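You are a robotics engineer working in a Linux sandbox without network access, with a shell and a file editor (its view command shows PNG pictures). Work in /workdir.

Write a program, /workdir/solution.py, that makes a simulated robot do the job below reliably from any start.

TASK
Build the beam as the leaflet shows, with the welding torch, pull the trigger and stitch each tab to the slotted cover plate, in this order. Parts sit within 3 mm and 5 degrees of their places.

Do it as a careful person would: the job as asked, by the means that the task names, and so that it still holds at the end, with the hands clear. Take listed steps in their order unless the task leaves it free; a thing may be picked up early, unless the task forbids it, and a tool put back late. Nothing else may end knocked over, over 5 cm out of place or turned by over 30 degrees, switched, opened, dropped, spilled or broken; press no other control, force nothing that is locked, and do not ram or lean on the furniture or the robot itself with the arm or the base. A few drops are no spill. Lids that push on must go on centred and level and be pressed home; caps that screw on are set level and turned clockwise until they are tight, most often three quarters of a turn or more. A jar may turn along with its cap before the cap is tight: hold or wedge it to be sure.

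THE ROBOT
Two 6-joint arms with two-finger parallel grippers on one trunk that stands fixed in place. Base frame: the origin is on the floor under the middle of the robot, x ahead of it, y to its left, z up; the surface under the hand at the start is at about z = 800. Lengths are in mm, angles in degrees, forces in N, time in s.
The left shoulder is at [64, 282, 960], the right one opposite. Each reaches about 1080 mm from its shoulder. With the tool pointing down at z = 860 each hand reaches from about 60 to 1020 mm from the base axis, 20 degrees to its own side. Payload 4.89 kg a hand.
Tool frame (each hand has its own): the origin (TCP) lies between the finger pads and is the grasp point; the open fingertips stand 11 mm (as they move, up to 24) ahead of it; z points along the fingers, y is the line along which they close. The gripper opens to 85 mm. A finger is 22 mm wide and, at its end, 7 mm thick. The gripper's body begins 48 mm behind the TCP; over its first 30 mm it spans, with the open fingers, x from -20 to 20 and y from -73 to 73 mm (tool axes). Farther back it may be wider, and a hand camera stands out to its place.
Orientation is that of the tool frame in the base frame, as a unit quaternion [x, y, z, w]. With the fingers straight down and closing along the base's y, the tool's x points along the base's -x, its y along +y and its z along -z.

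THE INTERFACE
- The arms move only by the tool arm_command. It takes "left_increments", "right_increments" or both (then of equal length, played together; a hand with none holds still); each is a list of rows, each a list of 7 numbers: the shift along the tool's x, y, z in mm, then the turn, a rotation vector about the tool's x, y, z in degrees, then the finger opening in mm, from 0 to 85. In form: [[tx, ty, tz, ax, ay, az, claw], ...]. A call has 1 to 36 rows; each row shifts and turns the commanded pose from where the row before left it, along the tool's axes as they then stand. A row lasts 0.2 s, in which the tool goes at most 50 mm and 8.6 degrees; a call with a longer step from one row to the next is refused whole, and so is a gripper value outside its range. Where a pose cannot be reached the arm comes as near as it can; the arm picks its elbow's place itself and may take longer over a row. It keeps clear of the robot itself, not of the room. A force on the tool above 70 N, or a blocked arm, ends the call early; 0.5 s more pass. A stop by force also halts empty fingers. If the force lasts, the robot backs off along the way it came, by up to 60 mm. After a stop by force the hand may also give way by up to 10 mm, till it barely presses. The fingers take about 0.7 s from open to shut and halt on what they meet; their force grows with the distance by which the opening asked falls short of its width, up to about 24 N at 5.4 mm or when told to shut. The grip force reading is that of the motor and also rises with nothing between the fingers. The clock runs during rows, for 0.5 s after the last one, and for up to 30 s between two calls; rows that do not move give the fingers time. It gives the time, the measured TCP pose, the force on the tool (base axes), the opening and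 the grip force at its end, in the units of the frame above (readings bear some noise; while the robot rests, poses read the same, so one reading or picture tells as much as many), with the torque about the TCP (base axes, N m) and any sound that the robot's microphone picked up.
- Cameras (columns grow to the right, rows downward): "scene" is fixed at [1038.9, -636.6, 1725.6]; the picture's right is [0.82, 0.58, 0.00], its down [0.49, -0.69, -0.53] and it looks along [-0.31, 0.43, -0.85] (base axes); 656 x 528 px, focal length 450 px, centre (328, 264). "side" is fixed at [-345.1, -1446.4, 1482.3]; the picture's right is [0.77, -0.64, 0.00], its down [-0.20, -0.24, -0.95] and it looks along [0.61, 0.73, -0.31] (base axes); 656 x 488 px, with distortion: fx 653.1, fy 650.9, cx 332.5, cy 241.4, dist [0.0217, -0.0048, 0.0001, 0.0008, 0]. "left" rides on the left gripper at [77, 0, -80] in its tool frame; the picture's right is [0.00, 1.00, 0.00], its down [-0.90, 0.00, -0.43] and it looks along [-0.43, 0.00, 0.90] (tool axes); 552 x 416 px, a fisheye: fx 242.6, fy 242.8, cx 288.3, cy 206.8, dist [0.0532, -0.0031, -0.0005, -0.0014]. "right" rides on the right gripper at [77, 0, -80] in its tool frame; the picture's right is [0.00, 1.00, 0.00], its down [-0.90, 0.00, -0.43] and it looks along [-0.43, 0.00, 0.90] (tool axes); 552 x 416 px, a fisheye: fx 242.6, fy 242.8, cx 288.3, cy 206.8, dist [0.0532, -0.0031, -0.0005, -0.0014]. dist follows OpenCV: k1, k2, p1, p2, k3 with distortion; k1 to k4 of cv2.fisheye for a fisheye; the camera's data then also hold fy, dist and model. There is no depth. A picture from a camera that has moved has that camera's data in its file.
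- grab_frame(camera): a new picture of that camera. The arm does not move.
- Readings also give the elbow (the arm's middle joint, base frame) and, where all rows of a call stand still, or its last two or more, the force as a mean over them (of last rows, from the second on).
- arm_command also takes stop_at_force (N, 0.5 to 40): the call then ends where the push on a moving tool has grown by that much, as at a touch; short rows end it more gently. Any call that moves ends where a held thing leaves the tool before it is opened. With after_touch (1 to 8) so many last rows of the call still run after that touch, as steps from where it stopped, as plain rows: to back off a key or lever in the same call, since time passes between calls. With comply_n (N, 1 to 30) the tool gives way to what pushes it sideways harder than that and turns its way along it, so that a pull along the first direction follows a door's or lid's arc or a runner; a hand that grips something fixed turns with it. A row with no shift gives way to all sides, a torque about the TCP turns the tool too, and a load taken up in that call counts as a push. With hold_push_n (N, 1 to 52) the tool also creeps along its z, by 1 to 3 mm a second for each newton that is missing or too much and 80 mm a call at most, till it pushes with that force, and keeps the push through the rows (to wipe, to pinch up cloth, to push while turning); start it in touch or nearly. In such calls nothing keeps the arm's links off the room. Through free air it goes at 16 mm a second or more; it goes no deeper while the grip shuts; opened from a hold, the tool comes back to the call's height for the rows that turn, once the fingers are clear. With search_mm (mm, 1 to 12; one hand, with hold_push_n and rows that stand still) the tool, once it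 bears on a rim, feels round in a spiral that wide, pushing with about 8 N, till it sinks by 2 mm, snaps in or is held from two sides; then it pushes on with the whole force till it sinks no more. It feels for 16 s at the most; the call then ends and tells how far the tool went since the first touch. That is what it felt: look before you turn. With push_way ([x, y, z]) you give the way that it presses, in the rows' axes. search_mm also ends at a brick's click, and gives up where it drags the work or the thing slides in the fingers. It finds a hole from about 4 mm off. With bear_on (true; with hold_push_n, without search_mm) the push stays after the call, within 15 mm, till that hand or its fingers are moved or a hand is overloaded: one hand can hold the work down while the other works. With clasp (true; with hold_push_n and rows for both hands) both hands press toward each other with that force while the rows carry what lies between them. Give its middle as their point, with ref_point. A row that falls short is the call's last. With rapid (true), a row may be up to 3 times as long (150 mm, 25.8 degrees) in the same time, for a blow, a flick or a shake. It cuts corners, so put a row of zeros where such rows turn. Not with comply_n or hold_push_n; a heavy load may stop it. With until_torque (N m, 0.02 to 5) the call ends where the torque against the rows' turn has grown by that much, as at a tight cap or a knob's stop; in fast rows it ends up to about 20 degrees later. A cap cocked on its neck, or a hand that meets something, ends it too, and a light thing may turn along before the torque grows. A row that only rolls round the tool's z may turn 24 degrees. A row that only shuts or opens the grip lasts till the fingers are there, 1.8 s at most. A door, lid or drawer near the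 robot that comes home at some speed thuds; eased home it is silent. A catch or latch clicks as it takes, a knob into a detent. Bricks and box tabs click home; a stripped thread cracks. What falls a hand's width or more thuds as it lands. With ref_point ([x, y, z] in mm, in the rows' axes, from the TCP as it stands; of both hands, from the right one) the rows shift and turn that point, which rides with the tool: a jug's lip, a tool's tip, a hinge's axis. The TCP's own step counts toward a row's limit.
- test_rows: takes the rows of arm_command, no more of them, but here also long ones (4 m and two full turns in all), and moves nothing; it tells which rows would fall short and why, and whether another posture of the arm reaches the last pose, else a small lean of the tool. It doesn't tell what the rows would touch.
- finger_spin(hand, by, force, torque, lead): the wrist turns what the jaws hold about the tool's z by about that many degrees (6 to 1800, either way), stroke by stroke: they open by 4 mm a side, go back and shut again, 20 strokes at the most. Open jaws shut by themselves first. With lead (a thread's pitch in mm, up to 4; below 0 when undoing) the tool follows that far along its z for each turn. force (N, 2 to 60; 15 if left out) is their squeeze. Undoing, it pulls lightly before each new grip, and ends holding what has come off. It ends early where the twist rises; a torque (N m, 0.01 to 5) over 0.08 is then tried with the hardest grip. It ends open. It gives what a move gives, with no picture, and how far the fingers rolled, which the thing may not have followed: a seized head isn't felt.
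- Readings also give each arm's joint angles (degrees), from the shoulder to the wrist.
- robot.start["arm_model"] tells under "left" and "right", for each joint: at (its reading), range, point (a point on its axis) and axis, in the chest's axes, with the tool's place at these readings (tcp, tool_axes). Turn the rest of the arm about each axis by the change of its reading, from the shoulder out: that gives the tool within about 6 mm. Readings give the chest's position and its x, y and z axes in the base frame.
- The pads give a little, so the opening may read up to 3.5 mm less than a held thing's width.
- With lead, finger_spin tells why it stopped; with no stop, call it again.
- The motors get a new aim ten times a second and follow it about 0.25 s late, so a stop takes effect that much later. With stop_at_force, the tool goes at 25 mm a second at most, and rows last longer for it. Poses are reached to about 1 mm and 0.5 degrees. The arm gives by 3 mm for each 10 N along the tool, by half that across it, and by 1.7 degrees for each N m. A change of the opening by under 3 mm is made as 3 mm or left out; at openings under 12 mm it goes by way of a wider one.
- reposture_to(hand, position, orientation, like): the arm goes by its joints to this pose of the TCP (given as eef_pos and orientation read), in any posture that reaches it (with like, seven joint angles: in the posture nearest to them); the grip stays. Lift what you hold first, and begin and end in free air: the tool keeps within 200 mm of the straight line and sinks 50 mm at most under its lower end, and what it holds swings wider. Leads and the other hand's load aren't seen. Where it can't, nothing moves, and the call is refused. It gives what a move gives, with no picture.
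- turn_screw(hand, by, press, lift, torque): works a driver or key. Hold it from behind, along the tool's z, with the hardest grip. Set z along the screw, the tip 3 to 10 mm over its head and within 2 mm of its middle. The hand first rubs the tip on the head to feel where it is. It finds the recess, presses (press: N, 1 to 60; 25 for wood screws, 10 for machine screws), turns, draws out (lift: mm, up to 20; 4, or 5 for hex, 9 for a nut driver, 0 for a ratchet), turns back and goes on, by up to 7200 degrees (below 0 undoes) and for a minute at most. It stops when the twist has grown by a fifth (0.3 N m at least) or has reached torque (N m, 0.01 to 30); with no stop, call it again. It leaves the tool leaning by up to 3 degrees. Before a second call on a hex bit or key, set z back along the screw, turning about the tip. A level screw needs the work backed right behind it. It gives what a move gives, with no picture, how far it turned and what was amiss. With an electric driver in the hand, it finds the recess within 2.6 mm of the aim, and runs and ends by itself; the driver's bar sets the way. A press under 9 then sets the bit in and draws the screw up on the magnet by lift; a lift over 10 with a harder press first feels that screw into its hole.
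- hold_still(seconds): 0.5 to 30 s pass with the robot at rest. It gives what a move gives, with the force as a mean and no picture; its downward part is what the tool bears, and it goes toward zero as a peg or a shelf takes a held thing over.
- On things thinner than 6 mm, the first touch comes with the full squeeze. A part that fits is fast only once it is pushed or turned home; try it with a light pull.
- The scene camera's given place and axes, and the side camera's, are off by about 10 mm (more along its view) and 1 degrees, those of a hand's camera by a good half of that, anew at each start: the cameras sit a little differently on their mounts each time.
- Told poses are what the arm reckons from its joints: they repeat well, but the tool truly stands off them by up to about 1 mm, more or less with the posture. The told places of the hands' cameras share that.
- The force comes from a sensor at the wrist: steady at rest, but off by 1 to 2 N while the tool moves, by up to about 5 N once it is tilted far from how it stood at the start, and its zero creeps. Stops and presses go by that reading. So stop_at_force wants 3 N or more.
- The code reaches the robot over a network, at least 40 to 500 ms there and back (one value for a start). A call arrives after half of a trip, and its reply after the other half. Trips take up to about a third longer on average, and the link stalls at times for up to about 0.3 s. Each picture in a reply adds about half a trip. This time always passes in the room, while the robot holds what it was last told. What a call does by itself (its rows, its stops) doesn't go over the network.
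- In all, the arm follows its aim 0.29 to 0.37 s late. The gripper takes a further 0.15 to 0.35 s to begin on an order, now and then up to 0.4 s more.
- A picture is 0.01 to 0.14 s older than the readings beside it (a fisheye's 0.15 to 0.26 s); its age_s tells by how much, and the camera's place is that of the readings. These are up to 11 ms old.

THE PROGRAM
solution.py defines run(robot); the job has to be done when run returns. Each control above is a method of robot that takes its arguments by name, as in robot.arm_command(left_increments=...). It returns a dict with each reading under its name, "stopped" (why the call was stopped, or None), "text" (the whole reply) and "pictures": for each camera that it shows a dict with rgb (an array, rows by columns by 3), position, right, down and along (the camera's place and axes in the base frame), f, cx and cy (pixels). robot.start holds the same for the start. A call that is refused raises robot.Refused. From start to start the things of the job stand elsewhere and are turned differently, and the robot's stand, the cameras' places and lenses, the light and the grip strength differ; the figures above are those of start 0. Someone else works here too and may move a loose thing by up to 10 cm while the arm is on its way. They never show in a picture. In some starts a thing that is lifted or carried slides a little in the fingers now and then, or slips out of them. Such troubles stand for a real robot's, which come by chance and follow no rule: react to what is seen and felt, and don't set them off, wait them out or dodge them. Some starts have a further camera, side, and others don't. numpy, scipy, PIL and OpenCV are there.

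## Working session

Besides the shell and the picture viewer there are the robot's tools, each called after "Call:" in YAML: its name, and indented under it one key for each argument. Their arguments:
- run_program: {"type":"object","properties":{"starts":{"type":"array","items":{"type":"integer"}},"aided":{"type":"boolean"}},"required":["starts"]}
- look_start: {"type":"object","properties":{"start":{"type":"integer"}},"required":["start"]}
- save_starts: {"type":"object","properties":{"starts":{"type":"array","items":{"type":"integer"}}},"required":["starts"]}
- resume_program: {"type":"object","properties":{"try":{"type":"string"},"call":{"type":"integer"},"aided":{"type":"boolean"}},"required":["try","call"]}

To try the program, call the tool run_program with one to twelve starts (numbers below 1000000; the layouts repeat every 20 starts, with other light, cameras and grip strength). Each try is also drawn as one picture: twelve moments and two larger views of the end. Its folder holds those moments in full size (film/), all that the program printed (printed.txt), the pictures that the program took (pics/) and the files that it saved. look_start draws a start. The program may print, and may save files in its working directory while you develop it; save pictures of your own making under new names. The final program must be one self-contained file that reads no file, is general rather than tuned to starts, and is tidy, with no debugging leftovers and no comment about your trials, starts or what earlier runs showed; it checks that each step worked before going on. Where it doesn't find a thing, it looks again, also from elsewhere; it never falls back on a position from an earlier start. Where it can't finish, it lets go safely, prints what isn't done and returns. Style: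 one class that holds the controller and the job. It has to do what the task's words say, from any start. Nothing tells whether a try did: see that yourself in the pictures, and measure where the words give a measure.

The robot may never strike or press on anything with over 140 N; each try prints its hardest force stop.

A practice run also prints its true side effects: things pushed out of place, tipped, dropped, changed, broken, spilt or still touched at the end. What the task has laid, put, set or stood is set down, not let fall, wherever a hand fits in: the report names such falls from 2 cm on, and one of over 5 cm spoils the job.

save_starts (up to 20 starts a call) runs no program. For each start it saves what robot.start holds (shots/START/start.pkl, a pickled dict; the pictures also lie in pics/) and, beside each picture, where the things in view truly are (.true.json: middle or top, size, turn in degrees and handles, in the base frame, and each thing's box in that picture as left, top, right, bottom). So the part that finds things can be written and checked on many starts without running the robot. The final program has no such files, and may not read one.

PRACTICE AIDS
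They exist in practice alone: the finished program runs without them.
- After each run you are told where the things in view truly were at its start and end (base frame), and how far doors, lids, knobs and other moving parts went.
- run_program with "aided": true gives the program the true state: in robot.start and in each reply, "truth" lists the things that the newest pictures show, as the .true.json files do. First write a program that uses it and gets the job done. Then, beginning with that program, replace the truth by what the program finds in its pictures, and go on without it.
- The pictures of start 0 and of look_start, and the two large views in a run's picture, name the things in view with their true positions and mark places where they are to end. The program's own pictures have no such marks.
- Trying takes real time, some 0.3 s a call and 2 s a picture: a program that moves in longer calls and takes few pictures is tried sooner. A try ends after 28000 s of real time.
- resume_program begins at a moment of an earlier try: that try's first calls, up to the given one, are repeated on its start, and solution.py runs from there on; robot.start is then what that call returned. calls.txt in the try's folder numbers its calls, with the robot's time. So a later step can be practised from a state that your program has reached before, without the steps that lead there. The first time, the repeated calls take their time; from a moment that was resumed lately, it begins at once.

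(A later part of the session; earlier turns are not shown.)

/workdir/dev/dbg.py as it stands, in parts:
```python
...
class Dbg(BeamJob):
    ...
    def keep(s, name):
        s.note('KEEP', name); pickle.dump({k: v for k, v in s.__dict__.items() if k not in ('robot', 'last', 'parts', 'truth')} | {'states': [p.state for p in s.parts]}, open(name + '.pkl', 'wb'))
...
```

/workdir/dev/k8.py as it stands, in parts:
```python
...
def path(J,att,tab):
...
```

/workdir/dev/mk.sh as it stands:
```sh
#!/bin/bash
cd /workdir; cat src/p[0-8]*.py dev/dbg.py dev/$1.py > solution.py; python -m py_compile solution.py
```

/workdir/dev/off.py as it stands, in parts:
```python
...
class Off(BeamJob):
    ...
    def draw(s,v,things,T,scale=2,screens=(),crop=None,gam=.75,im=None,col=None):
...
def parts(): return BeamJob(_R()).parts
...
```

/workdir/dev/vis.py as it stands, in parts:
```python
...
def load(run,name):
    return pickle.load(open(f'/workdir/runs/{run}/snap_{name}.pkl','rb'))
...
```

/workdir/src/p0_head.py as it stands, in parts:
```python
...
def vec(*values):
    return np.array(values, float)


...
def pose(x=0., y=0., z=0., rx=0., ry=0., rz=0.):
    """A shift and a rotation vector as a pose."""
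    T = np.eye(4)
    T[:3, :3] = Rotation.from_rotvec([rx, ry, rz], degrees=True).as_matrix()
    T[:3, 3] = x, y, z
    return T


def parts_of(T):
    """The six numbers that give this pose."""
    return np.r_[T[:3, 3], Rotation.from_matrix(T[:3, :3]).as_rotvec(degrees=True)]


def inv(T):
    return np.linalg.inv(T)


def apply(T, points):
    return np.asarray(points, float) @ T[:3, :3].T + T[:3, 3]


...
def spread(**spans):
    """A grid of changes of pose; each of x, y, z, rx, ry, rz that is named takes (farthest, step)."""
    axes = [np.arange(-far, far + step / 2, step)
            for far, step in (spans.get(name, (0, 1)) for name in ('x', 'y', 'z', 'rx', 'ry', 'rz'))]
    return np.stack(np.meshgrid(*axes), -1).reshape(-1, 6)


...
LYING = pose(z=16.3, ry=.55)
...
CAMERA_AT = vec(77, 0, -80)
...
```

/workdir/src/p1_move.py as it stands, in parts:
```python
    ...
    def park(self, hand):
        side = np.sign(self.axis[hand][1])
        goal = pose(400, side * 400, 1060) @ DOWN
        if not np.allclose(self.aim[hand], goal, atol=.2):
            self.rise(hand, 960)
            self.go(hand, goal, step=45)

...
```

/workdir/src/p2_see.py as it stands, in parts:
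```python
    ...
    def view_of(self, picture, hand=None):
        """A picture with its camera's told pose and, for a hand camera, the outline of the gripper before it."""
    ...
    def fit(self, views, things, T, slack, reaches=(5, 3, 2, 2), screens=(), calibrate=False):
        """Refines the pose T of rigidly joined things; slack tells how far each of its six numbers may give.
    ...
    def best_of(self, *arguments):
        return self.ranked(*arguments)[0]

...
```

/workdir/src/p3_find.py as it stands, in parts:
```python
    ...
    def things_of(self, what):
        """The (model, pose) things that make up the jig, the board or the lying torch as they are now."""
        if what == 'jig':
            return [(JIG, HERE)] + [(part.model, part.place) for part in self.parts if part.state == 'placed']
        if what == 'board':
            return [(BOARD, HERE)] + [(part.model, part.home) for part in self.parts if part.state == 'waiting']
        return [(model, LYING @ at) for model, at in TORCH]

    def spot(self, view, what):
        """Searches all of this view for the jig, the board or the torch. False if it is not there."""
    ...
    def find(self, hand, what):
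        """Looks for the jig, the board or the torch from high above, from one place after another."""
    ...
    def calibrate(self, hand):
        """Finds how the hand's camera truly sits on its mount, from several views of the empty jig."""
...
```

View /workdir/pics/a1.png

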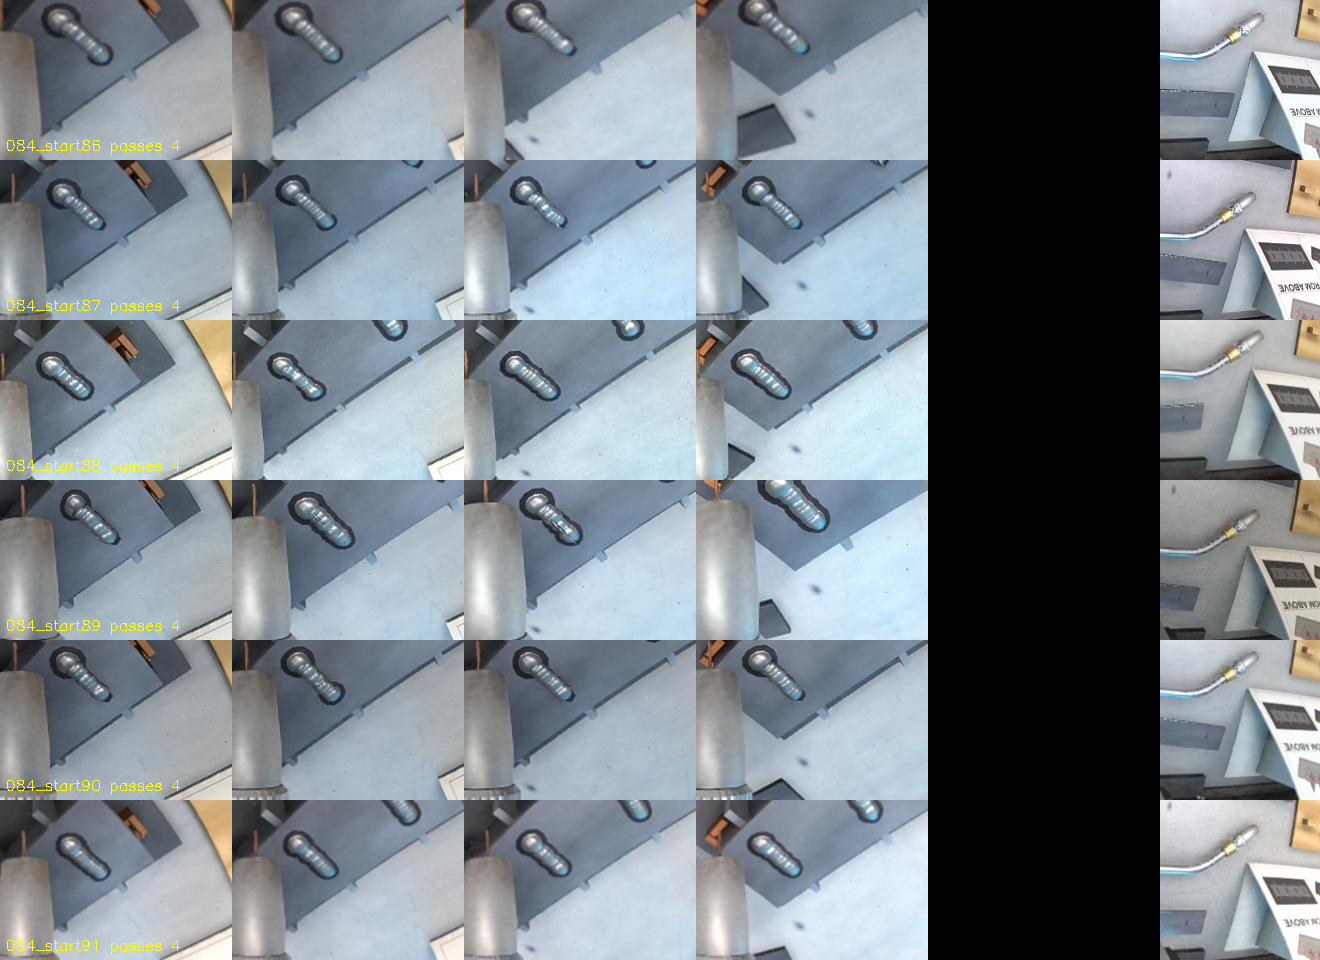

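View /workdir/pics/a2.png

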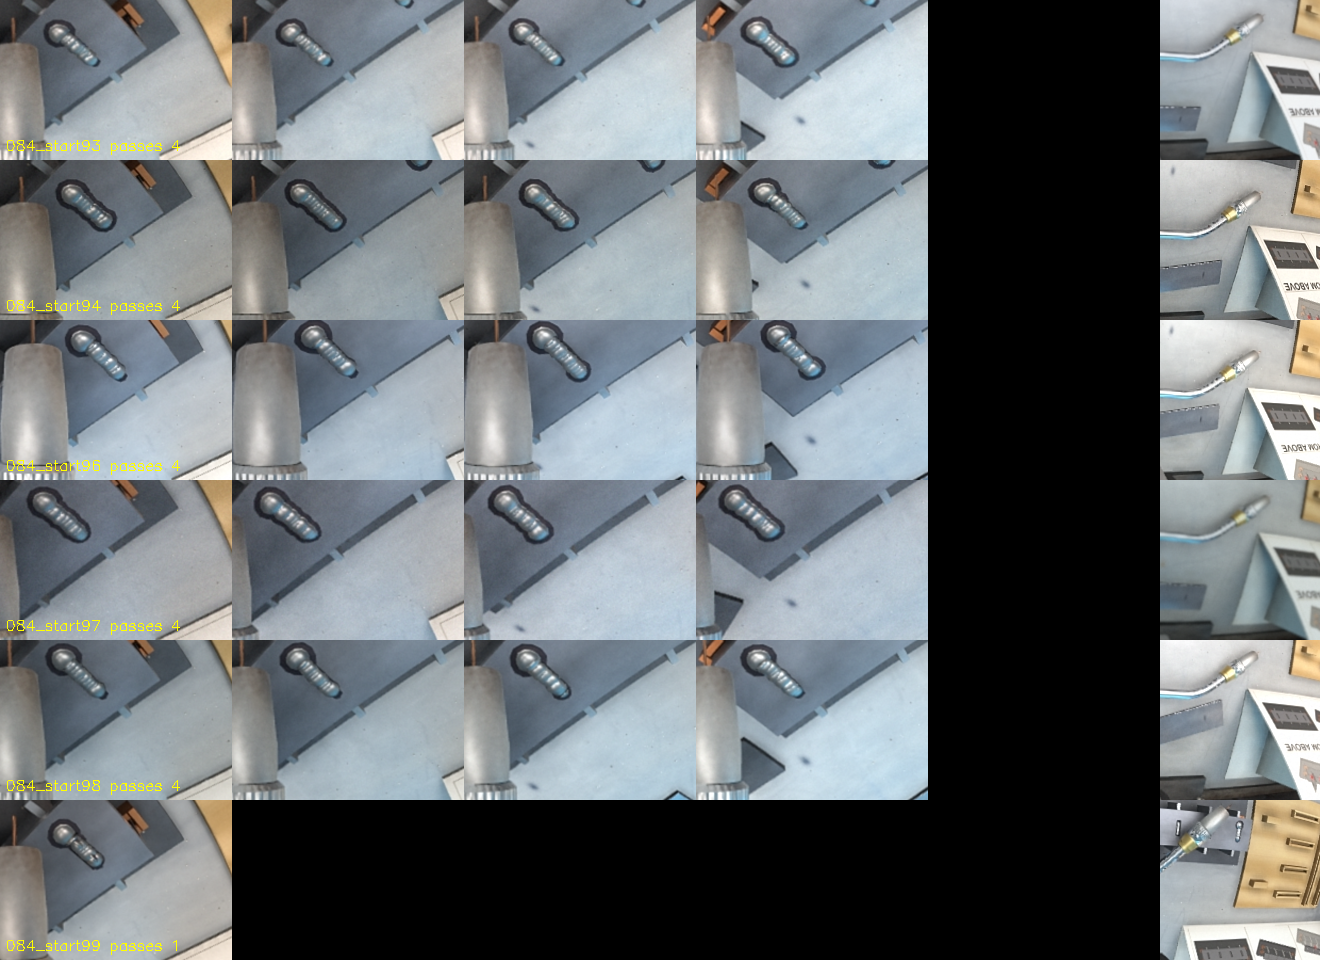

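View /workdir/runs/084_start99/film.png

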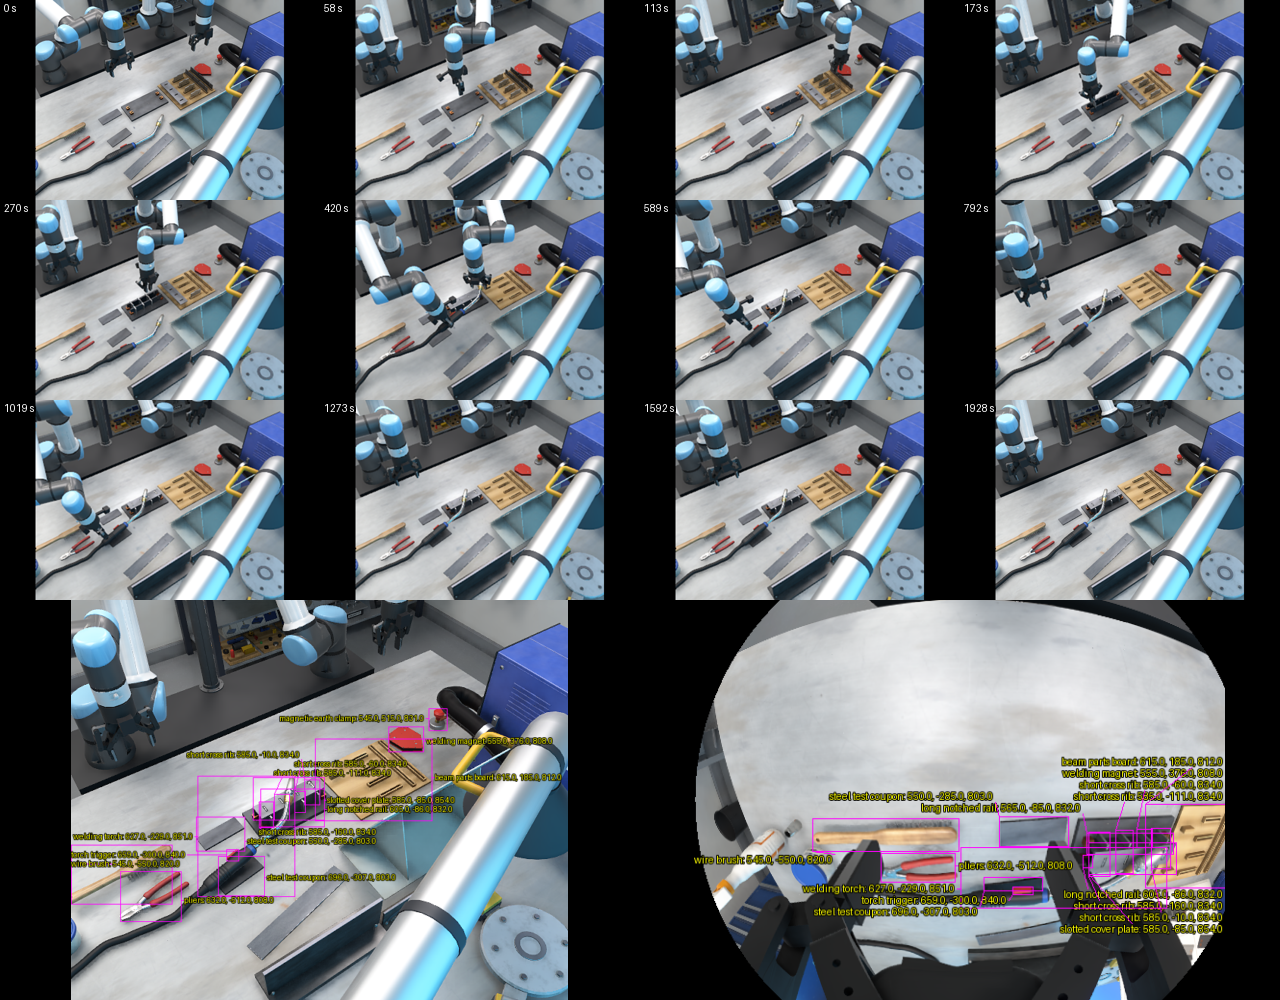

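```bash
cd /workdir/runs/084_start99; head -3 calls.txt; grep -n hold_still calls.txt | head; python - <<'E'
import glob,os,cv2,numpy as np
d='.'
fs=[f for f in sorted(glob.glob(d+'/pics/*.png'),key=lambda f:int(os.path.basename(f).split('_')[0])) if not os.path.basename(f).startswith('000')]
calls=[l.split() for l in open(d+'/calls.txt') if l.strip()]
grabs=[i for i,c in enumerate(calls) if c[-1]=='grab_frame']
h=[i for i,c in enumerate(calls) if c[-1]=='hold_still' and float(c[1])-float(calls[i-1][1])>3][0]
k=next(n for n,g in enumerate(grabs) if g>h)
print([' '.join(c) for c in calls[h-3:h+45]])
sel=list(range(k-2,k+10))
t=[]
for n in sel:
    a=cv2.resize(cv2.imread(fs[n]),(414,312)); cv2.putText(a,os.path.basename(fs[n])+' '+' '.join(calls[grabs[n]][:2]),(5,20),0,.55,(0,255,255),1); t.append(a)
cv2.imwrite('/workdir/pics/a.png',np.vstack([np.hstack(t[i:i+4]) for i in (0,4,8)]))
E
cat /workdir/src/p3_find.py
```

```text
1 1.8 s arm_command
2 3.8 s arm_command
3 4.0 s grab_frame
253:253 500.3 s hold_still
['250 488.7 s arm_command', '251 488.9 s grab_frame', '252 496.6 s arm_command', '253 500.3 s hold_still', '254 502.9 s arm_command', '255 503.1 s grab_frame', '256 506.2 s arm_command', '257 506.4 s grab_frame', '258 508.8 s arm_command', '259 509.0 s grab_frame', '260 513.1 s arm_command', '261 514.8 s arm_command', '262 517.4 s arm_command', '263 519.2 s arm_command', '264 522.5 s arm_command', '265 525.3 s arm_command', '266 528.7 s arm_command', '267 531.7 s arm_command', '268 531.9 s grab_frame', '269 544.1 s arm_command', '270 544.3 s grab_frame', '271 558.7 s arm_command', '272 558.9 s grab_frame', '273 572.4 s arm_command', '274 572.6 s grab_frame', '275 587.5 s arm_command', '276 587.7 s grab_frame', '277 589.4 s arm_command', '278 592.8 s arm_command', '279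 593.0 s grab_frame', '280 608.4 s arm_command', '281 608.6 s grab_frame', '282 626.2 s arm_command', '283 626.4 s grab_frame', '284 642.9 s arm_command', '285 643.1 s grab_frame', '286 659.3 s arm_command', '287 659.6 s grab_frame', '288 678.6 s arm_command', '289 678.9 s grab_frame', '290 680.5 s arm_command', '291 683.9 s arm_command', '292 684.1 s grab_frame', '293 700.0 s arm_command', '294 700.3 s grab_frame', '295 701.9 s arm_command', '296 705.3 s arm_command', '297 705.5 s grab_frame']

    # ------------------------------------------------------------------ finding

    def candidates(self, view, probes, height, centre, radius, yaws, count=8):
        """Likely poses on the table of a thing whose plan view shows each probe's cue (cue, x, y, length, width)."""
        cell = 2.5
        ticks = np.arange(-radius, radius + cell, cell)
        plan = np.stack([*np.meshgrid(ticks, ticks), np.full((len(ticks),) * 2, height)], -1)
        found = []
        for yaw in yaws:
            T = pose(centre[0], centre[1], TABLE_Z, rz=yaw)
            pixels = self.project(view, apply(T, plan))
            photo = cv2.GaussianBlur(self.sample(view.rgb, pixels), (0, 0), .7)
            eye = apply(inv(T), self.camera(view)[:3, 3])
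            steep = np.linalg.norm(plan - eye, axis=2) < 2.3 * eye[2]
            inside = (self.in_picture(view, pixels) & steep).astype(np.float32)
            tint = photo / (photo.sum(2, keepdims=True) + .15)
            tint /= np.median(tint[inside > 0], axis=0) if inside.any() else 1
            cues = {'dark': lambda: np.clip((.65 - photo.max(2)) / .3, 0, 1),
                    'red': lambda: np.clip((tint[..., 0] - tint[..., 1:].max(2) - .15) / .5, 0, 1),
                    'blue': lambda: np.clip((tint[..., 2] - tint[..., :2].max(2) - .1) / .35, 0, 1),
                    'wood': lambda: np.clip((tint[..., 0] - tint[..., 2] - .1) / .2, 0, 1),
                    'bare': lambda: np.clip((.3 - tint[..., 0] + tint[..., 2]) / .2, 0, 1),
                    'end': lambda: np.tanh(np.linalg.norm(cv2.Sobel(photo, -1, 1, 0), axis=2) / .7),
                    'side': lambda: np.tanh(np.linalg.norm(cv2.Sobel(photo, -1, 0, 1), axis=2) / .7)}
            cues = {name: cues[name]() * inside for name in {probe[0] for probe in probes}}
            score = 0
            for name, x, y, length, width in probes:
                mean = cv2.blur(cues[name], (max(1, round(length / cell)), max(1, round(width / cell))))
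                mean = cv2.warpAffine(mean, np.float32([[1, 0, -x / cell], [0, 1, -y / cell]]), mean.shape[::-1])
                score = score + np.sqrt(np.maximum(mean, 0))
            peaks = np.argwhere(score == cv2.dilate(score, np.ones((9, 9), np.uint8)))
            for row, column in sorted(peaks, key=lambda p: -score[p[0], p[1]])[:3]:
                found.append((score[row, column], T @ pose(ticks[column], ticks[row])))
        return distinct(found, count)

    @staticmethod
    def rectangle(length, width):
        """Probes for the four sides of a rectangle."""
        return ([('side', x * length / 4, y * width / 2, length / 2, 4) for x in (-1, 1) for y in (-1, 1)]
                + [('end', x * length / 2, 0, 4, width) for x in (-1, 1)])

    def track(self, view, things, T, far=0., screens=()):
        """Fits things that stand on the table near the pose T, first trying shifts of up to far."""
        if far:
            T = self.best_of([view], things, T, spread(x=(far, 2.5), y=(far, 2.5), rz=(3, 1.5)), 1.5, screens)
        return self.fit([view], things, T, (10, 10, 0, 0, 0, 5), (4, 3, 2, 2), screens)

    def things_of(self, what):
        """The (model, pose) things that make up the jig, the board or the lying torch as they are now."""
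        if what == 'jig':
            return [(JIG, HERE)] + [(part.model, part.place) for part in self.parts if part.state == 'placed']
        if what == 'board':
            return [(BOARD, HERE)] + [(part.model, part.home) for part in self.parts if part.state == 'waiting']
        return [(model, LYING @ at) for model, at in TORCH]

    def spot(self, view, what):
        """Searches all of this view for the jig, the board or the torch. False if it is not there."""
        flips, height = [HERE], 10
        if what == 'jig':
            probes, yaws = self.rectangle(240, 120), np.arange(0, 180, 4)
            probes += [('dark', x, 0, 100, 100) for x in (-55, 55)] + [('red', x, 0, 25, 60) for x in (-97, 97)]
        elif what == 'board':
            probes, yaws, flips = self.rectangle(230, 260), np.arange(-90, 90, 4), [HERE, pose(rz=180)]
            for cue, margin in (('wood', -5), ('bare', 6)):
                probes += [probe for s in (-1, 1)
                           for probe in ((cue, s * (115 + margin), 0, 8, 240), (cue, 0, s * (130 + margin), 210, 8))]
        else:
            probes = [('dark', -20, 0, 60, 24), ('dark', 45, 0, 60, 24), ('red', 44, 23, 32, 5), ('blue', 87, 0, 8, 24)]
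            yaws, height = np.arange(0, 360, 4), 20
        best, merit, things = None, .66, self.things_of(what)
        for T in self.candidates(view, probes, height, view.tool[:2, 3], 420, yaws):
            for flip in flips:
                fitted = self.track(view, things, T @ flip, 7.5)[0]
                share = self.fit([view], things, fitted, (10, 10, 6, 1.5, 1.5, 3), (3, 2, 2))[1]
                self.note('  try', share)
                if share > merit:
                    best, merit = fitted, share
            if merit > .76:
                break
        self.note('spot', what, merit)
        if best is not None:
            setattr(self, what, best @ pose(rz=180) if what == 'jig' and best[1, 0] < 0 else best)
        return best is not None

    def find(self, hand, what):
        """Looks for the jig, the board or the torch from high above, from one place after another."""
        known = getattr(self, what)
        first = vec(650, {'jig': -100, 'board': 170, 'torch': -350}[what]) if known is None else known[:2, 3]
        farthest = (800 if first[1] < -200 else 720, 280)
        self.rise(hand, 960)
        for offset in ((0, 0), (-70, -90), (-70, 90), (90, 0), (-160, 0)):
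            if self.spot(self.look_from(hand, pose(*np.minimum(first + offset, farthest), 1100) @ DOWN), what):
                return
        raise Trouble(f'the {what} was not found')

    def refresh(self, view, what, screens=()):
        """Measures the jig, the board or the torch anew in a close view; False if it is not about where it was."""
        for far in (0, 12.5):
            T, share = self.track(view, self.things_of(what), getattr(self, what), far, screens)
            self.note('refresh', what, parts_of(inv(getattr(self, what)) @ T)[[0, 1, 5]], share)
            if share > .62:
                setattr(self, what, T)
                return True
        return False

    def calibrate(self, hand):
        """Finds how the hand's camera truly sits on its mount, from several views of the empty jig."""
        jig = [(JIG, HERE)]
        changes = spread(x=(15, 3), y=(15, 3), z=(8, 8), rz=(1.5, 1.5))
        corners = JIG.points[::20]
        for attempt in range(3):
            self.mount[hand] = HERE
            if attempt or self.jig is None:
                self.find(hand, 'jig')
            seen = []
            for yaw, tilt, along, distance in ((0, 0, 0, 210), (-90, 0, 30, 190), (0, 0, 90, 165), (0, -25, 0, 210),
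                                               (0, 0, -90, 165), (80, 0, -30, 190)):
                view = self.look_at(hand, apply(self.jig, vec(along, 0, 12)), distance, yaw, tilt, 85)
                T = self.best_of([view], jig, self.jig, changes, 2)
                T, share = self.fit([view], jig, T, (10, 10, 10, 1, 1, 2))
                if share > .5:
                    seen.append((view, T))
            if len(seen) < 5:
                continue

            def misses(x):
                return np.concatenate([
                    self.project(v, apply(self.jig @ pose(x[6], x[7], rz=x[8]), corners), v.told @ pose(*x[:6]))
                    - self.project(v, apply(T, corners)) for v, T in seen]).ravel()

            x = least_squares(misses, np.zeros(9), loss='soft_l1').x
            self.mount[hand], T = pose(*x[:6]), self.jig @ pose(x[6], x[7], rz=x[8])
            views = [view for view, _ in seen]
            for _ in range(2):
                T = self.fit(views, jig, T, (10, 10, .3, 0, 0, 2), (3, 2, 2), calibrate=True)[0]
            singles = [self.fit([view], jig, T, (5, 5, 0, 0, 0, 2), (3, 2)) for view in views]
            if all(share > .6 and np.linalg.norm(single[:3, 3] - T[:3, 3]) < 1.2 for single, share in singles):
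                self.jig = placed(T, [*T[:2, 3], TABLE_Z])
                return
        raise Trouble(f'the {hand} camera could not be calibrated')
```

View /workdir/pics/a.png

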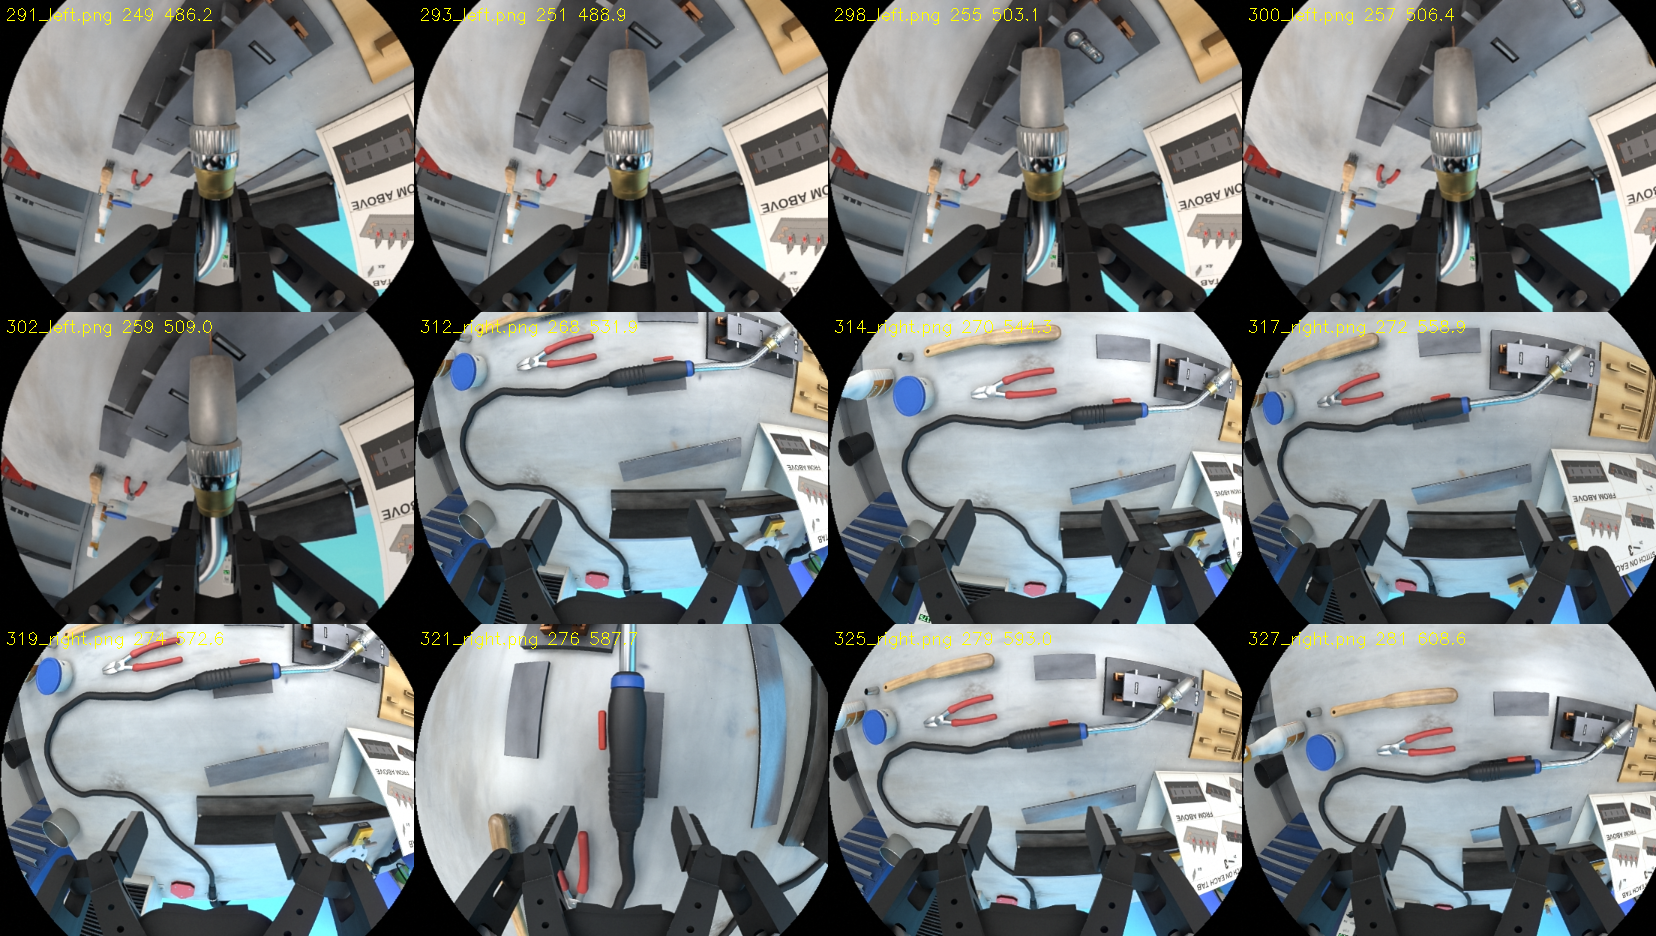

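```bash
cd /workdir; cat src/p2_see.py | grep -v 'self.note('; sed -n 20,60p dev/off.py; cat > dev/cal.py <<'E'
def run(robot):
    j = Dbg(robot)
    j.park('left'); j.calibrate('right'); j.park('right'); j.calibrate('left'); j.find('left', 'board'); j.park('left'); j.find('right', 'torch')
    j.keep('cal')
E
dev/mk.sh cal
```

```text
    # ------------------------------------------------------------------ seeing

    def view_of(self, picture, hand=None):
        """A picture with its camera's told pose and, for a hand camera, the outline of the gripper before it."""
        told = np.eye(4)
        told[:3] = np.array([picture[key] for key in ('right', 'down', 'along', 'position')], float).T
        left, _, right = np.linalg.svd(told[:3, :3])
        told[:3, :3] = left @ right
        rgb = np.asarray(picture['rgb'], np.float32)
        view = SimpleNamespace(hand=hand, told=told, rgb=rgb / max(np.percentile(rgb, 85), 30.),
                               focal=vec(picture['f'], picture.get('fy', picture['f'])),
                               centre=vec(picture['cx'], picture['cy']), dist=picture.get('dist'),
                               fisheye=picture.get('model') == 'fisheye', tool=None, screens=[])
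        if hand:
            view.tool = self.measured(hand)
            told[:3, 3] = view.tool[:3, 3] + told[:3, :3] @ CAMERA_OFFSET
            view.screens = [(self.gripper_boxes(self.width(h)), self.measured(h)) for h in HANDS]
            view.screens += [(WRIST, self.measured(h)) for h in HANDS if h != hand]
        return view

    @staticmethod
    def gripper_boxes(opening):
        half, tip = opening / 2, fingertips(opening) + 1
        boxes = [(-24, 24, -48, 48, -120, -45)]
        for s in (-1, 1):
            boxes += [(-13, 13, s * (half - .5), s * (half + 11), tip - 42, tip + 2),
                      (-15, 15, s * (half + 2), s * (half + 20), tip - 45, tip - 12),
                      (-21, 21, s * max(half - 22, 3), s * (half + 42), -75, tip - 38)]
        return np.sort(np.array(boxes, float).reshape(-1, 3, 2), axis=2)

    def camera(self, view):
        return view.told @ self.mount[view.hand] if view.hand else view.told

    def project(self, view, points, camera=None):
        """Pixels of base-frame points."""
        camera = self.camera(view) if camera is None else camera
        p = (points - camera[:3, 3]) @ camera[:3, :3]
        if not view.fisheye:
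            return view.centre + view.focal * p[..., :2] / np.maximum(p[..., 2:], 1e-6)
        r = np.hypot(p[..., 0], p[..., 1]) + 1e-9
        angle = np.arctan2(r, p[..., 2])
        bent = angle * (1 + angle ** 2 * np.polyval(view.dist[3::-1], np.minimum(angle, 1.4) ** 2))
        return view.centre + view.focal * p[..., :2] * (bent / r)[..., None]

    @staticmethod
    def in_picture(view, pixels, margin=5):
        height, width = view.rgb.shape[:2]
        inside = ((pixels > margin) & (pixels < vec(width, height) - 1 - margin)).all(-1)
        if view.fisheye:
            inside &= np.linalg.norm(pixels - view.centre, axis=-1) < .5 * width - 4 - margin
        return inside

    def in_sight(self, view, points, screens=()):
        """Which points are in the picture and hidden by none of the (boxes, pose) screens."""
        clear = self.in_picture(view, self.project(view, points))
        for boxes, T in [*view.screens, *screens]:
            back = inv(T)
            eye = apply(back, self.camera(view)[:3, 3])
            rays = apply(back, points) - eye
            rays = np.where(np.abs(rays) < 1e-9, 1e-9, rays)
            hits = (boxes[None] - eye[:, None]) / rays[:, None, :, None]
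            enter, leave = hits.min(3).max(2), hits.max(3).min(2)
            clear &= ~((enter < leave) & (enter < 1) & (leave > 0)).any(1)
        return clear

    @staticmethod
    def round_edges(model, eye):
        """The near halves of a lathed model's rings, and its silhouette, as seen from eye."""
        near = (unit(eye - model.points) * model.outward).sum(1) > .2
        edges = [(model.points[near], model.ways[near], model.outward[near])]
        x, radius, slope = model.flanks.T[..., None]
        axis, toward = vec(1, 0, 0), unit(eye * (0, 1, 1))
        lean = np.clip((radius + slope * (eye[0] - x)) / np.hypot(eye[1], eye[2]), -1, 1)
        for side in (-1, 1):
            out = lean * toward + side * np.sqrt(1 - lean ** 2) * np.cross(axis, toward)
            edges.append((x * axis + radius * out, axis + slope * out, out))
        return [np.concatenate(column) for column in zip(*edges)]

    def outline(self, view, things, T, screens=()):
        """Points and directions, in the frame T, of the edges that this view shows of the (model, pose) things."""
        screens = [*screens, *[(model.boxes, T @ at) for model, at in things]]
        points, ways = [], []
        for model, at in things:
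            p, way, out = model.points, model.ways, model.outward
            if model.flanks is not None:
                p, way, out = self.round_edges(model, apply(inv(T @ at), self.camera(view)[:3, 3]))
            shown = self.in_sight(view, apply(T @ at, p + .05 * out), screens)
            points.append(apply(at, p[shown]))
            ways.append(way[shown] @ at[:3, :3].T)
        return np.concatenate(points), np.concatenate(ways)

    def across(self, view, points, ways, T):
        """Pixels of edge points, and the direction across each edge in the picture."""
        pixels = self.project(view, apply(T, points))
        along = unit(self.project(view, apply(T, points + .5 * ways)) - pixels)
        return pixels, along[:, ::-1] * (1, -1)

    @staticmethod
    def sample(image, pixels):
        pixels = pixels.astype(np.float32)
        return cv2.remap(image, pixels[..., 0], pixels[..., 1], cv2.INTER_LINEAR, borderMode=cv2.BORDER_REPLICATE)

    def nearest_edges(self, view, pixels, normals, reach):
        """How far along its normal the picture's edge lies from each pixel, and how strong it is."""
        steps = np.arange(-reach - 1.5, reach + 1.6, .5)
        lines = pixels[:, None] + steps[:, None] * normals[:, None]
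        along = (normals[:, ::-1] * (-1, 1))[:, None]
        profile = np.mean([self.sample(view.rgb, lines + k * along) for k in (-2, -1, 0, 1, 2)], axis=0)
        slope = np.linalg.norm(profile[:, 3:] - profile[:, :-3], axis=2)
        before, here, after = slope[:, :-2], slope[:, 1:-1], slope[:, 2:]
        steps = -reach - .25 + .5 * np.arange(here.shape[1])
        merit = np.where((here >= before) & (here > after), np.sqrt(here) * np.exp(-(steps / reach) ** 2), 0)
        best = np.arange(len(pixels)), merit.argmax(1)
        bend = np.minimum(before[best] - 2 * here[best] + after[best], -1e-6)
        offset = steps[best[1]] + .25 * np.clip((before[best] - after[best]) / bend, -1, 1)
        return offset, np.where(merit[best] > 0, here[best], 0)

    def fit(self, views, things, T, slack, reaches=(5, 3, 2, 2), screens=(), calibrate=False):
        """Refines the pose T of rigidly joined things; slack tells how far each of its six numbers may give.

        With calibrate, the mount of the views' camera is refined too. Returns the pose and the share of the
        expected edges that the pictures confirm.
        """
        slack = vec(*slack, *([8, 8, 8, 1, 1, 1] if calibrate else [0] * 6))
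        free, change, hand = slack > 0, np.zeros(12), views[0].hand
        start, mount = T, self.mount[hand]
        share = 0.
        for reach in reaches:
            matches = []
            for view in views:
                points, ways = self.outline(view, things, T, screens)
                if len(points):
                    pixels, normals = self.across(view, points, ways, T)
                    offset, strength = self.nearest_edges(view, pixels, normals, reach)
                    matches.append((view, points, normals, (pixels * normals).sum(1) + offset,
                                    np.clip((strength - .025) / .08, 0, 1)))
            if not matches:
                return T, 0.

            def misses(x):
                change[free] = x
                moved, mounted = start @ pose(*change[:6]), mount @ pose(*change[6:])
                return np.concatenate([
                    (self.project(v, apply(moved, p), v.told @ mounted if calibrate else None) * n).sum(1) - edge
                    for v, p, n, edge, _ in matches])

            weight = np.concatenate([m[4] for m in matches])
            x = change[free].copy()
            for _ in range(4):
                miss = misses(x)
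                slopes = np.array([(misses(x + .01 * e) - miss) / .01 for e in np.eye(len(x))]).T
                trust = weight / (1 + (miss / (.3 * reach)) ** 2) ** 2
                stiffness = np.diag(2 / slack[free] ** 2)
                x = x - np.linalg.solve(slopes.T @ (trust[:, None] * slopes) + stiffness,
                                        slopes.T @ (trust * miss) + stiffness @ x)
            share = float(np.mean((np.abs(misses(x)) < 1) & (weight > .15)))
            T = start @ pose(*change[:6])
            if calibrate:
                self.mount[hand] = mount @ pose(*change[6:])
        return T, share

    def ranked(self, views, things, T, changes, blur=1., screens=(), count=1):
        """Of the poses T @ change, so many distinct ones whose edges lie best on those of the pictures."""
        changes = np.asarray(changes, float)
        poses = np.tile(HERE, (len(changes), 1, 1))
        poses[:, :3, :3] = Rotation.from_rotvec(changes[:, 3:], degrees=True).as_matrix()
        poses[:, :3, 3] = changes[:, :3]
        poses, score, marks = T @ poses, np.zeros(len(changes)), [np.zeros((len(changes), 1, 2))]
        for view in views:
            points, ways = self.outline(view, things, T, screens)
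            if not len(points):
                continue
            keep = np.linspace(0, len(points) - 1, min(len(points), 300)).astype(int)
            points, normals = points[keep], self.across(view, points[keep], ways[keep], T)[1]
            soft = cv2.GaussianBlur(view.rgb, (0, 0), blur)
            pixels = self.project(view, points @ poses[:, :3, :3].transpose(0, 2, 1) + poses[:, None, :3, 3])
            step = self.sample(soft, pixels + blur * normals) - self.sample(soft, pixels - blur * normals)
            score += (np.tanh(np.linalg.norm(step, axis=2) / .2) * self.in_picture(view, pixels)).sum(1)
            marks.append(pixels[:, ::10])
        marks, best = np.concatenate(marks, 1), []
        while len(best) < count and score.max() >= 0:
            best.append(poses[score.argmax()])
            score[np.linalg.norm(marks - marks[score.argmax()], axis=2).max(1) < 5 * blur] = -1
        return best

    def best_of(self, *arguments):
        return self.ranked(*arguments)[0]

    def lock_on(self, views, things, T, changes, blur, slack):
        """Fits things from the pose T and then from the likeliest changes of it, till a fit is convincing."""
        best = self.fit(views, things, T, slack, (5, 4, 3, 2, 2))
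        if best[1] < .85:
            for start in self.ranked(views, things, T, changes, blur, count=30):
                best = max(best, self.fit(views, things, start, slack, (5, 4, 3, 2, 2)), key=lambda fit: fit[1])
                if best[1] > .85:
                    break
        return best[0]
            q,n=s.across(v,p,w,T); o,g=s.nearest_edges(v,q,n,2)
            for a,oo,gg in zip(q,o,g):
                cv2.circle(im,tuple(np.round((a+.5)*scale-.5).astype(int)),1,col or ((0,255,0) if abs(oo)<1 and gg>.037 else (255,0,0)),-1)
        if crop=='auto':
            lo=np.maximum(q.min(0)-15,0)*scale; hi=(q.max(0)+15)*scale; im=im[int(lo[1]):int(hi[1]),int(lo[0]):int(hi[0])]
        elif crop: im=im[crop[1]*scale:crop[3]*scale,crop[0]*scale:crop[2]*scale]
        return im
def gridof(*axes): return list(itertools.product(*axes))
I4=np.eye(4)
def V(run,n,j=None):
    d=pickle.load(open(glob.glob(f'/workdir/runs/{run}*')[0]+f'/v{n:03d}.pkl','rb'))
    j=j or Off()
    j.last=d['last']; j.mount=dict(d['mount']); j.jig=d['jig']; j.board=d['board']
    j.parts=parts()
    for p,st in zip(j.parts,d['states']): p.state=st
    for k,x in d.get('more',{}).items(): setattr(j,k,x)
    j.note=lambda *a: print(*a)
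    v=j.view_of(d['pic'],d['hand']); v.raw=d['pic']['rgb']; v.by=d['by']
    return j,v
class _R:
    def __init__(s): s.start=pickle.load(open('/workdir/shots/0/start.pkl','rb'))
def parts(): return BeamJob(_R()).parts
from vis import ruled
def rect(j,v,T,ur,vr,s=5,z=0,step=10,gam=.7):
    U,W=np.meshgrid(np.arange(ur[0],ur[1],1/s),np.arange(vr[0],vr[1],1/s))
    q=j.project(v,apply(T,np.stack([U,W,0*U+z],-1))).astype(np.float32)
    im=(255*np.clip(cv2.remap(v.rgb,q[...,0],q[...,1],cv2.INTER_CUBIC)*.85,0,1)**gam).astype(np.uint8)
    im=ruled(im,ur,vr,s,step)
    return im
```

Call:
run_program:
  starts: [99]

```text
start 99: the program ran to its end; ended at 75 s after 35 calls; force stops 0; side effects: none; picture: runs/085_start99/film.png
truly, at the start (base frame, mm): long notched rail middle [615.0, 297.0, 829.0], turned 0.0 degrees; long notched rail middle [615.0, 257.0, 829.0], turned 0.0 degrees; short cross rib middle [534.0, 187.0, 831.0], turned -90.0 degrees; short cross rib middle [588.0, 187.0, 831.0], turned -90.0 degrees; short cross rib middle [642.0, 187.0, 831.0], turned -90.0 degrees; short cross rib middle [696.0, 187.0, 831.0], turned -90.0 degrees; slotted cover plate middle [615.0, 91.0, 827.0], turned 0.0 degrees; welding torch middle [745.0, -241.0, 814.0], turned -144.0 degrees; welding magnet middle [555.0, 376.0, 808.0], turned 10.0 degrees; beam parts board middle [615.0, 185.0, 812.0], turned -90.0 degrees; beam jig middle [585.0, -85.0, 813.0], turned -90.0 degrees; steel test coupon middle [550.0, -285.0, 803.0], turned -86.0 degrees; gas test button middle [733.0, 562.0, 985.0], slid to -0.0 (shut 0.0, open 4.0); magnetic earth clamp middle [545.0, 515.0, 831.0], turned -90.0 degrees; gas nozzle middle [720.0, -67.0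, 813.0], turned -144.0 degrees; steel test coupon middle [696.0, -307.0, 803.0], turned -82.0 degrees
truly, at the end (base frame, mm): long notched rail middle [615.0, 297.0, 829.0], turned 0.0 degrees; long notched rail middle [615.0, 257.0, 829.0], turned 0.0 degrees; short cross rib middle [534.0, 187.0, 831.0], turned -90.0 degrees; short cross rib middle [588.0, 187.0, 831.0], turned -90.0 degrees; short cross rib middle [642.0, 187.0, 831.0], turned -90.0 degrees; short cross rib middle [696.0, 187.0, 831.0], turned -90.0 degrees; slotted cover plate middle [615.0, 91.0, 827.0], turned 0.0 degrees; welding torch middle [745.0, -241.0, 814.0], turned -144.0 degrees; welding magnet middle [555.0, 376.0, 808.0], turned 10.0 degrees; magnetic earth clamp middle [545.0, 515.0, 831.0], turned -90.0 degrees; steel test coupon middle [696.0, -307.0, 803.0], turned -82.0 degrees; torch trigger middle [761.0, -318.0, 815.0], slid to -0.0 (shut 0.0, open 4.0); steel test coupon middle [550.0, -285.0, 803.0], turned -86.0 degrees; pliers middle [632.0, -512.0, 808.0], turned -82.0 degrees; wire brush middle [545.0, -550.0, 820.0], turned 93.0 degrees; trigger mode dial middle [730.0, 495.0, 1068.0], turned to 0.0 degrees (shut 0.0, open 70.0)
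truly, parts that move: gas test button slides from 0 (shut) to 4 (open) mm: -0 at the start, -0 to -0 on the way, -0 at the end; torch trigger slides from 0 (shut) to 4 (open) mm: -0 at the start, -0 to -0 on the way, -0 at the end; current dial turns from 0 (shut) to 200 (open) degrees: 100 at the start, 100 to 100 on the way, 100 at the end; trigger mode dial turns from 0 (shut) to 70 (open) degrees: 0 at the start, 0 to 0 on the way, 0 at the end
```

```bash
cd /workdir/dev; cat ../runs/084_start99/pics/321_right.json | head -c 700; echo; cat > pr.py <<'E'
from off import *
import json
cal=pickle.load(open('/workdir/runs/085_start99/cal.pkl','rb'))
j=Off(); j.mount=cal['mount']; j.jig=cal['jig']; j.board=cal['board']; j.parts=parts(); j.note=lambda *a: print(*a)
for p in j.parts: p.state='placed'
def view(n,w=85):
    f=f'/workdir/runs/084_start99/pics/{n}_right'; pic=json.load(open(f+'.json')); pic['rgb']=np.array(Image.open(f+'.png').convert('RGB'))
    C=np.array([pic[k] for k in ('right','down','along')]).T; M=np.array([[0,1,0],[-.903,0,-.43],[-.43,0,.903]]).T
    R=Rotation.from_matrix(C@M.T); P=vec(*pic['position'])-R.apply(CAMERA_AT)
    j.last={'right_orientation':R.as_quat(),'right_eef_pos':P,'right_grip_width':w,'left_orientation':[0,1,0,0],'left_eef_pos':[400,400,1060],'left_grip_width':55}
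    return j.view_of(pic,'right')
vs={n:view(n) for n in (312,314,317,319,325,327)}; vs[321]=view(321,65)
j.note=lambda *a: a[0]=='spot' and print(*a)
for n in (312,314,317,319,325,327):
    j.torch=None; j.spot(vs[n],'torch'); print(n, None if j.torch is None else parts_of(j.torch))
j.spot(vs[319],'torch'); T0=j.torch; things=j.things_of('torch')
for views in ([vs[319],vs[321]],[vs[319],vs[321],vs[327]]):
  t=time.time(); res=[]
  for pitch in (0,4,8,12,16):
    for roll in (-25,0,25):
        S=T0@pose(-110,0,16)@pose(ry=-pitch)@pose(rx=roll)@pose(110,0,-16)
        S=j.best_of(views,things,S,spread(x=(21,3),y=(21,3),rz=(6,2)),2)
        S,sh=j.fit(views,things,S,(8,)*6); res.append((sh,pitch,roll,S))
  for sh,p,r,S in sorted(res,key=lambda r:-r[0])[:6]: print(round(sh,2),p,r,parts_of(inv(T0)@S),apply(S@LYING,(44.5,22.7,0)))
  print(time.time()-t)
S=max(res,key=lambda r:r[0])[3]
Image.fromarray(np.hstack([j.draw(vs[n],things,S,2)[:600] for n in (319,321)])).save('/workdir/pics/a.png')
E
python pr.py
```

```text
{"position": [681.7, -307.7, 1008.4], "right": [0.9818, 0.1902, 0.0012], "down": [0.1866, -0.9643, 0.1878], "along": [0.037, -0.1842, -0.9822], "f": 242.6, "cx": 288.3, "cy": 206.8, "fy": 242.8, "dist": [0.0532, -0.0031, -0.0005, -0.0014], "model": "fisheye", "age_s": 0.197}
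spot torch 0.66
312 None
spot torch 0.66
314 None
spot torch 0.66
317 None
spot torch 0.6941747572815534
319 [ 686.42 -331.95  800.      0.      0.    100.93]
spot torch 0.66
325 None
spot torch 0.66
327 None
spot torch 0.6941747572815534
0.96 8 0 [-5.01 -0.67 16.02  0.79 -8.74 -0.71] [ 658.6  -299.82  838.8 ]
0.91 12 25 [ -4.1    3.88  15.52  16.07 -10.95   0.31] [ 659.61 -300.55  845.09]
0.91 8 -25 [ -5.76  -4.17  17.45 -11.08  -6.01  -0.9 ] [ 658.78 -299.15  833.3 ]
0.91 12 -25 [ -4.46  -4.81  17.19 -14.11 -11.13  -1.77] [ 658.9  -299.13  835.53]
0.91 12 0 [ -3.93  -0.26  14.82   1.3  -11.58  -1.17] [ 658.7  -299.74  839.84]
0.83 8 25 [-5.42  5.93 18.04 24.9  -7.4   0.69] [ 660.83 -300.35  847.5 ]
3.570781707763672
0.93 8 0 [-5.17 -0.21 16.57  2.92 -8.58 -0.42] [ 658.71 -300.08  840.04]
0.82 12 -25 [ -4.2   -4.63  16.7  -13.9  -11.59  -1.99] [ 658.87 -298.96  835.49]
0.79 8 25 [-5.36  5.85 18.08 24.64 -7.86  0.78] [ 660.84 -300.52  847.8 ]
0.74 12 0 [ -2.59   0.21  13.53   1.7  -13.79  -1.69] [ 658.69 -299.22  840.27]
0.72 8 -25 [ -5.4   -8.53  18.12 -27.64  -7.2   -2.27] [ 660.88 -297.68  827.4 ]
0.72 4 0 [-5.97 -2.45 17.71 -8.73 -4.76 -2.15] [ 658.56 -298.56  833.74]
5.96549129486084
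```

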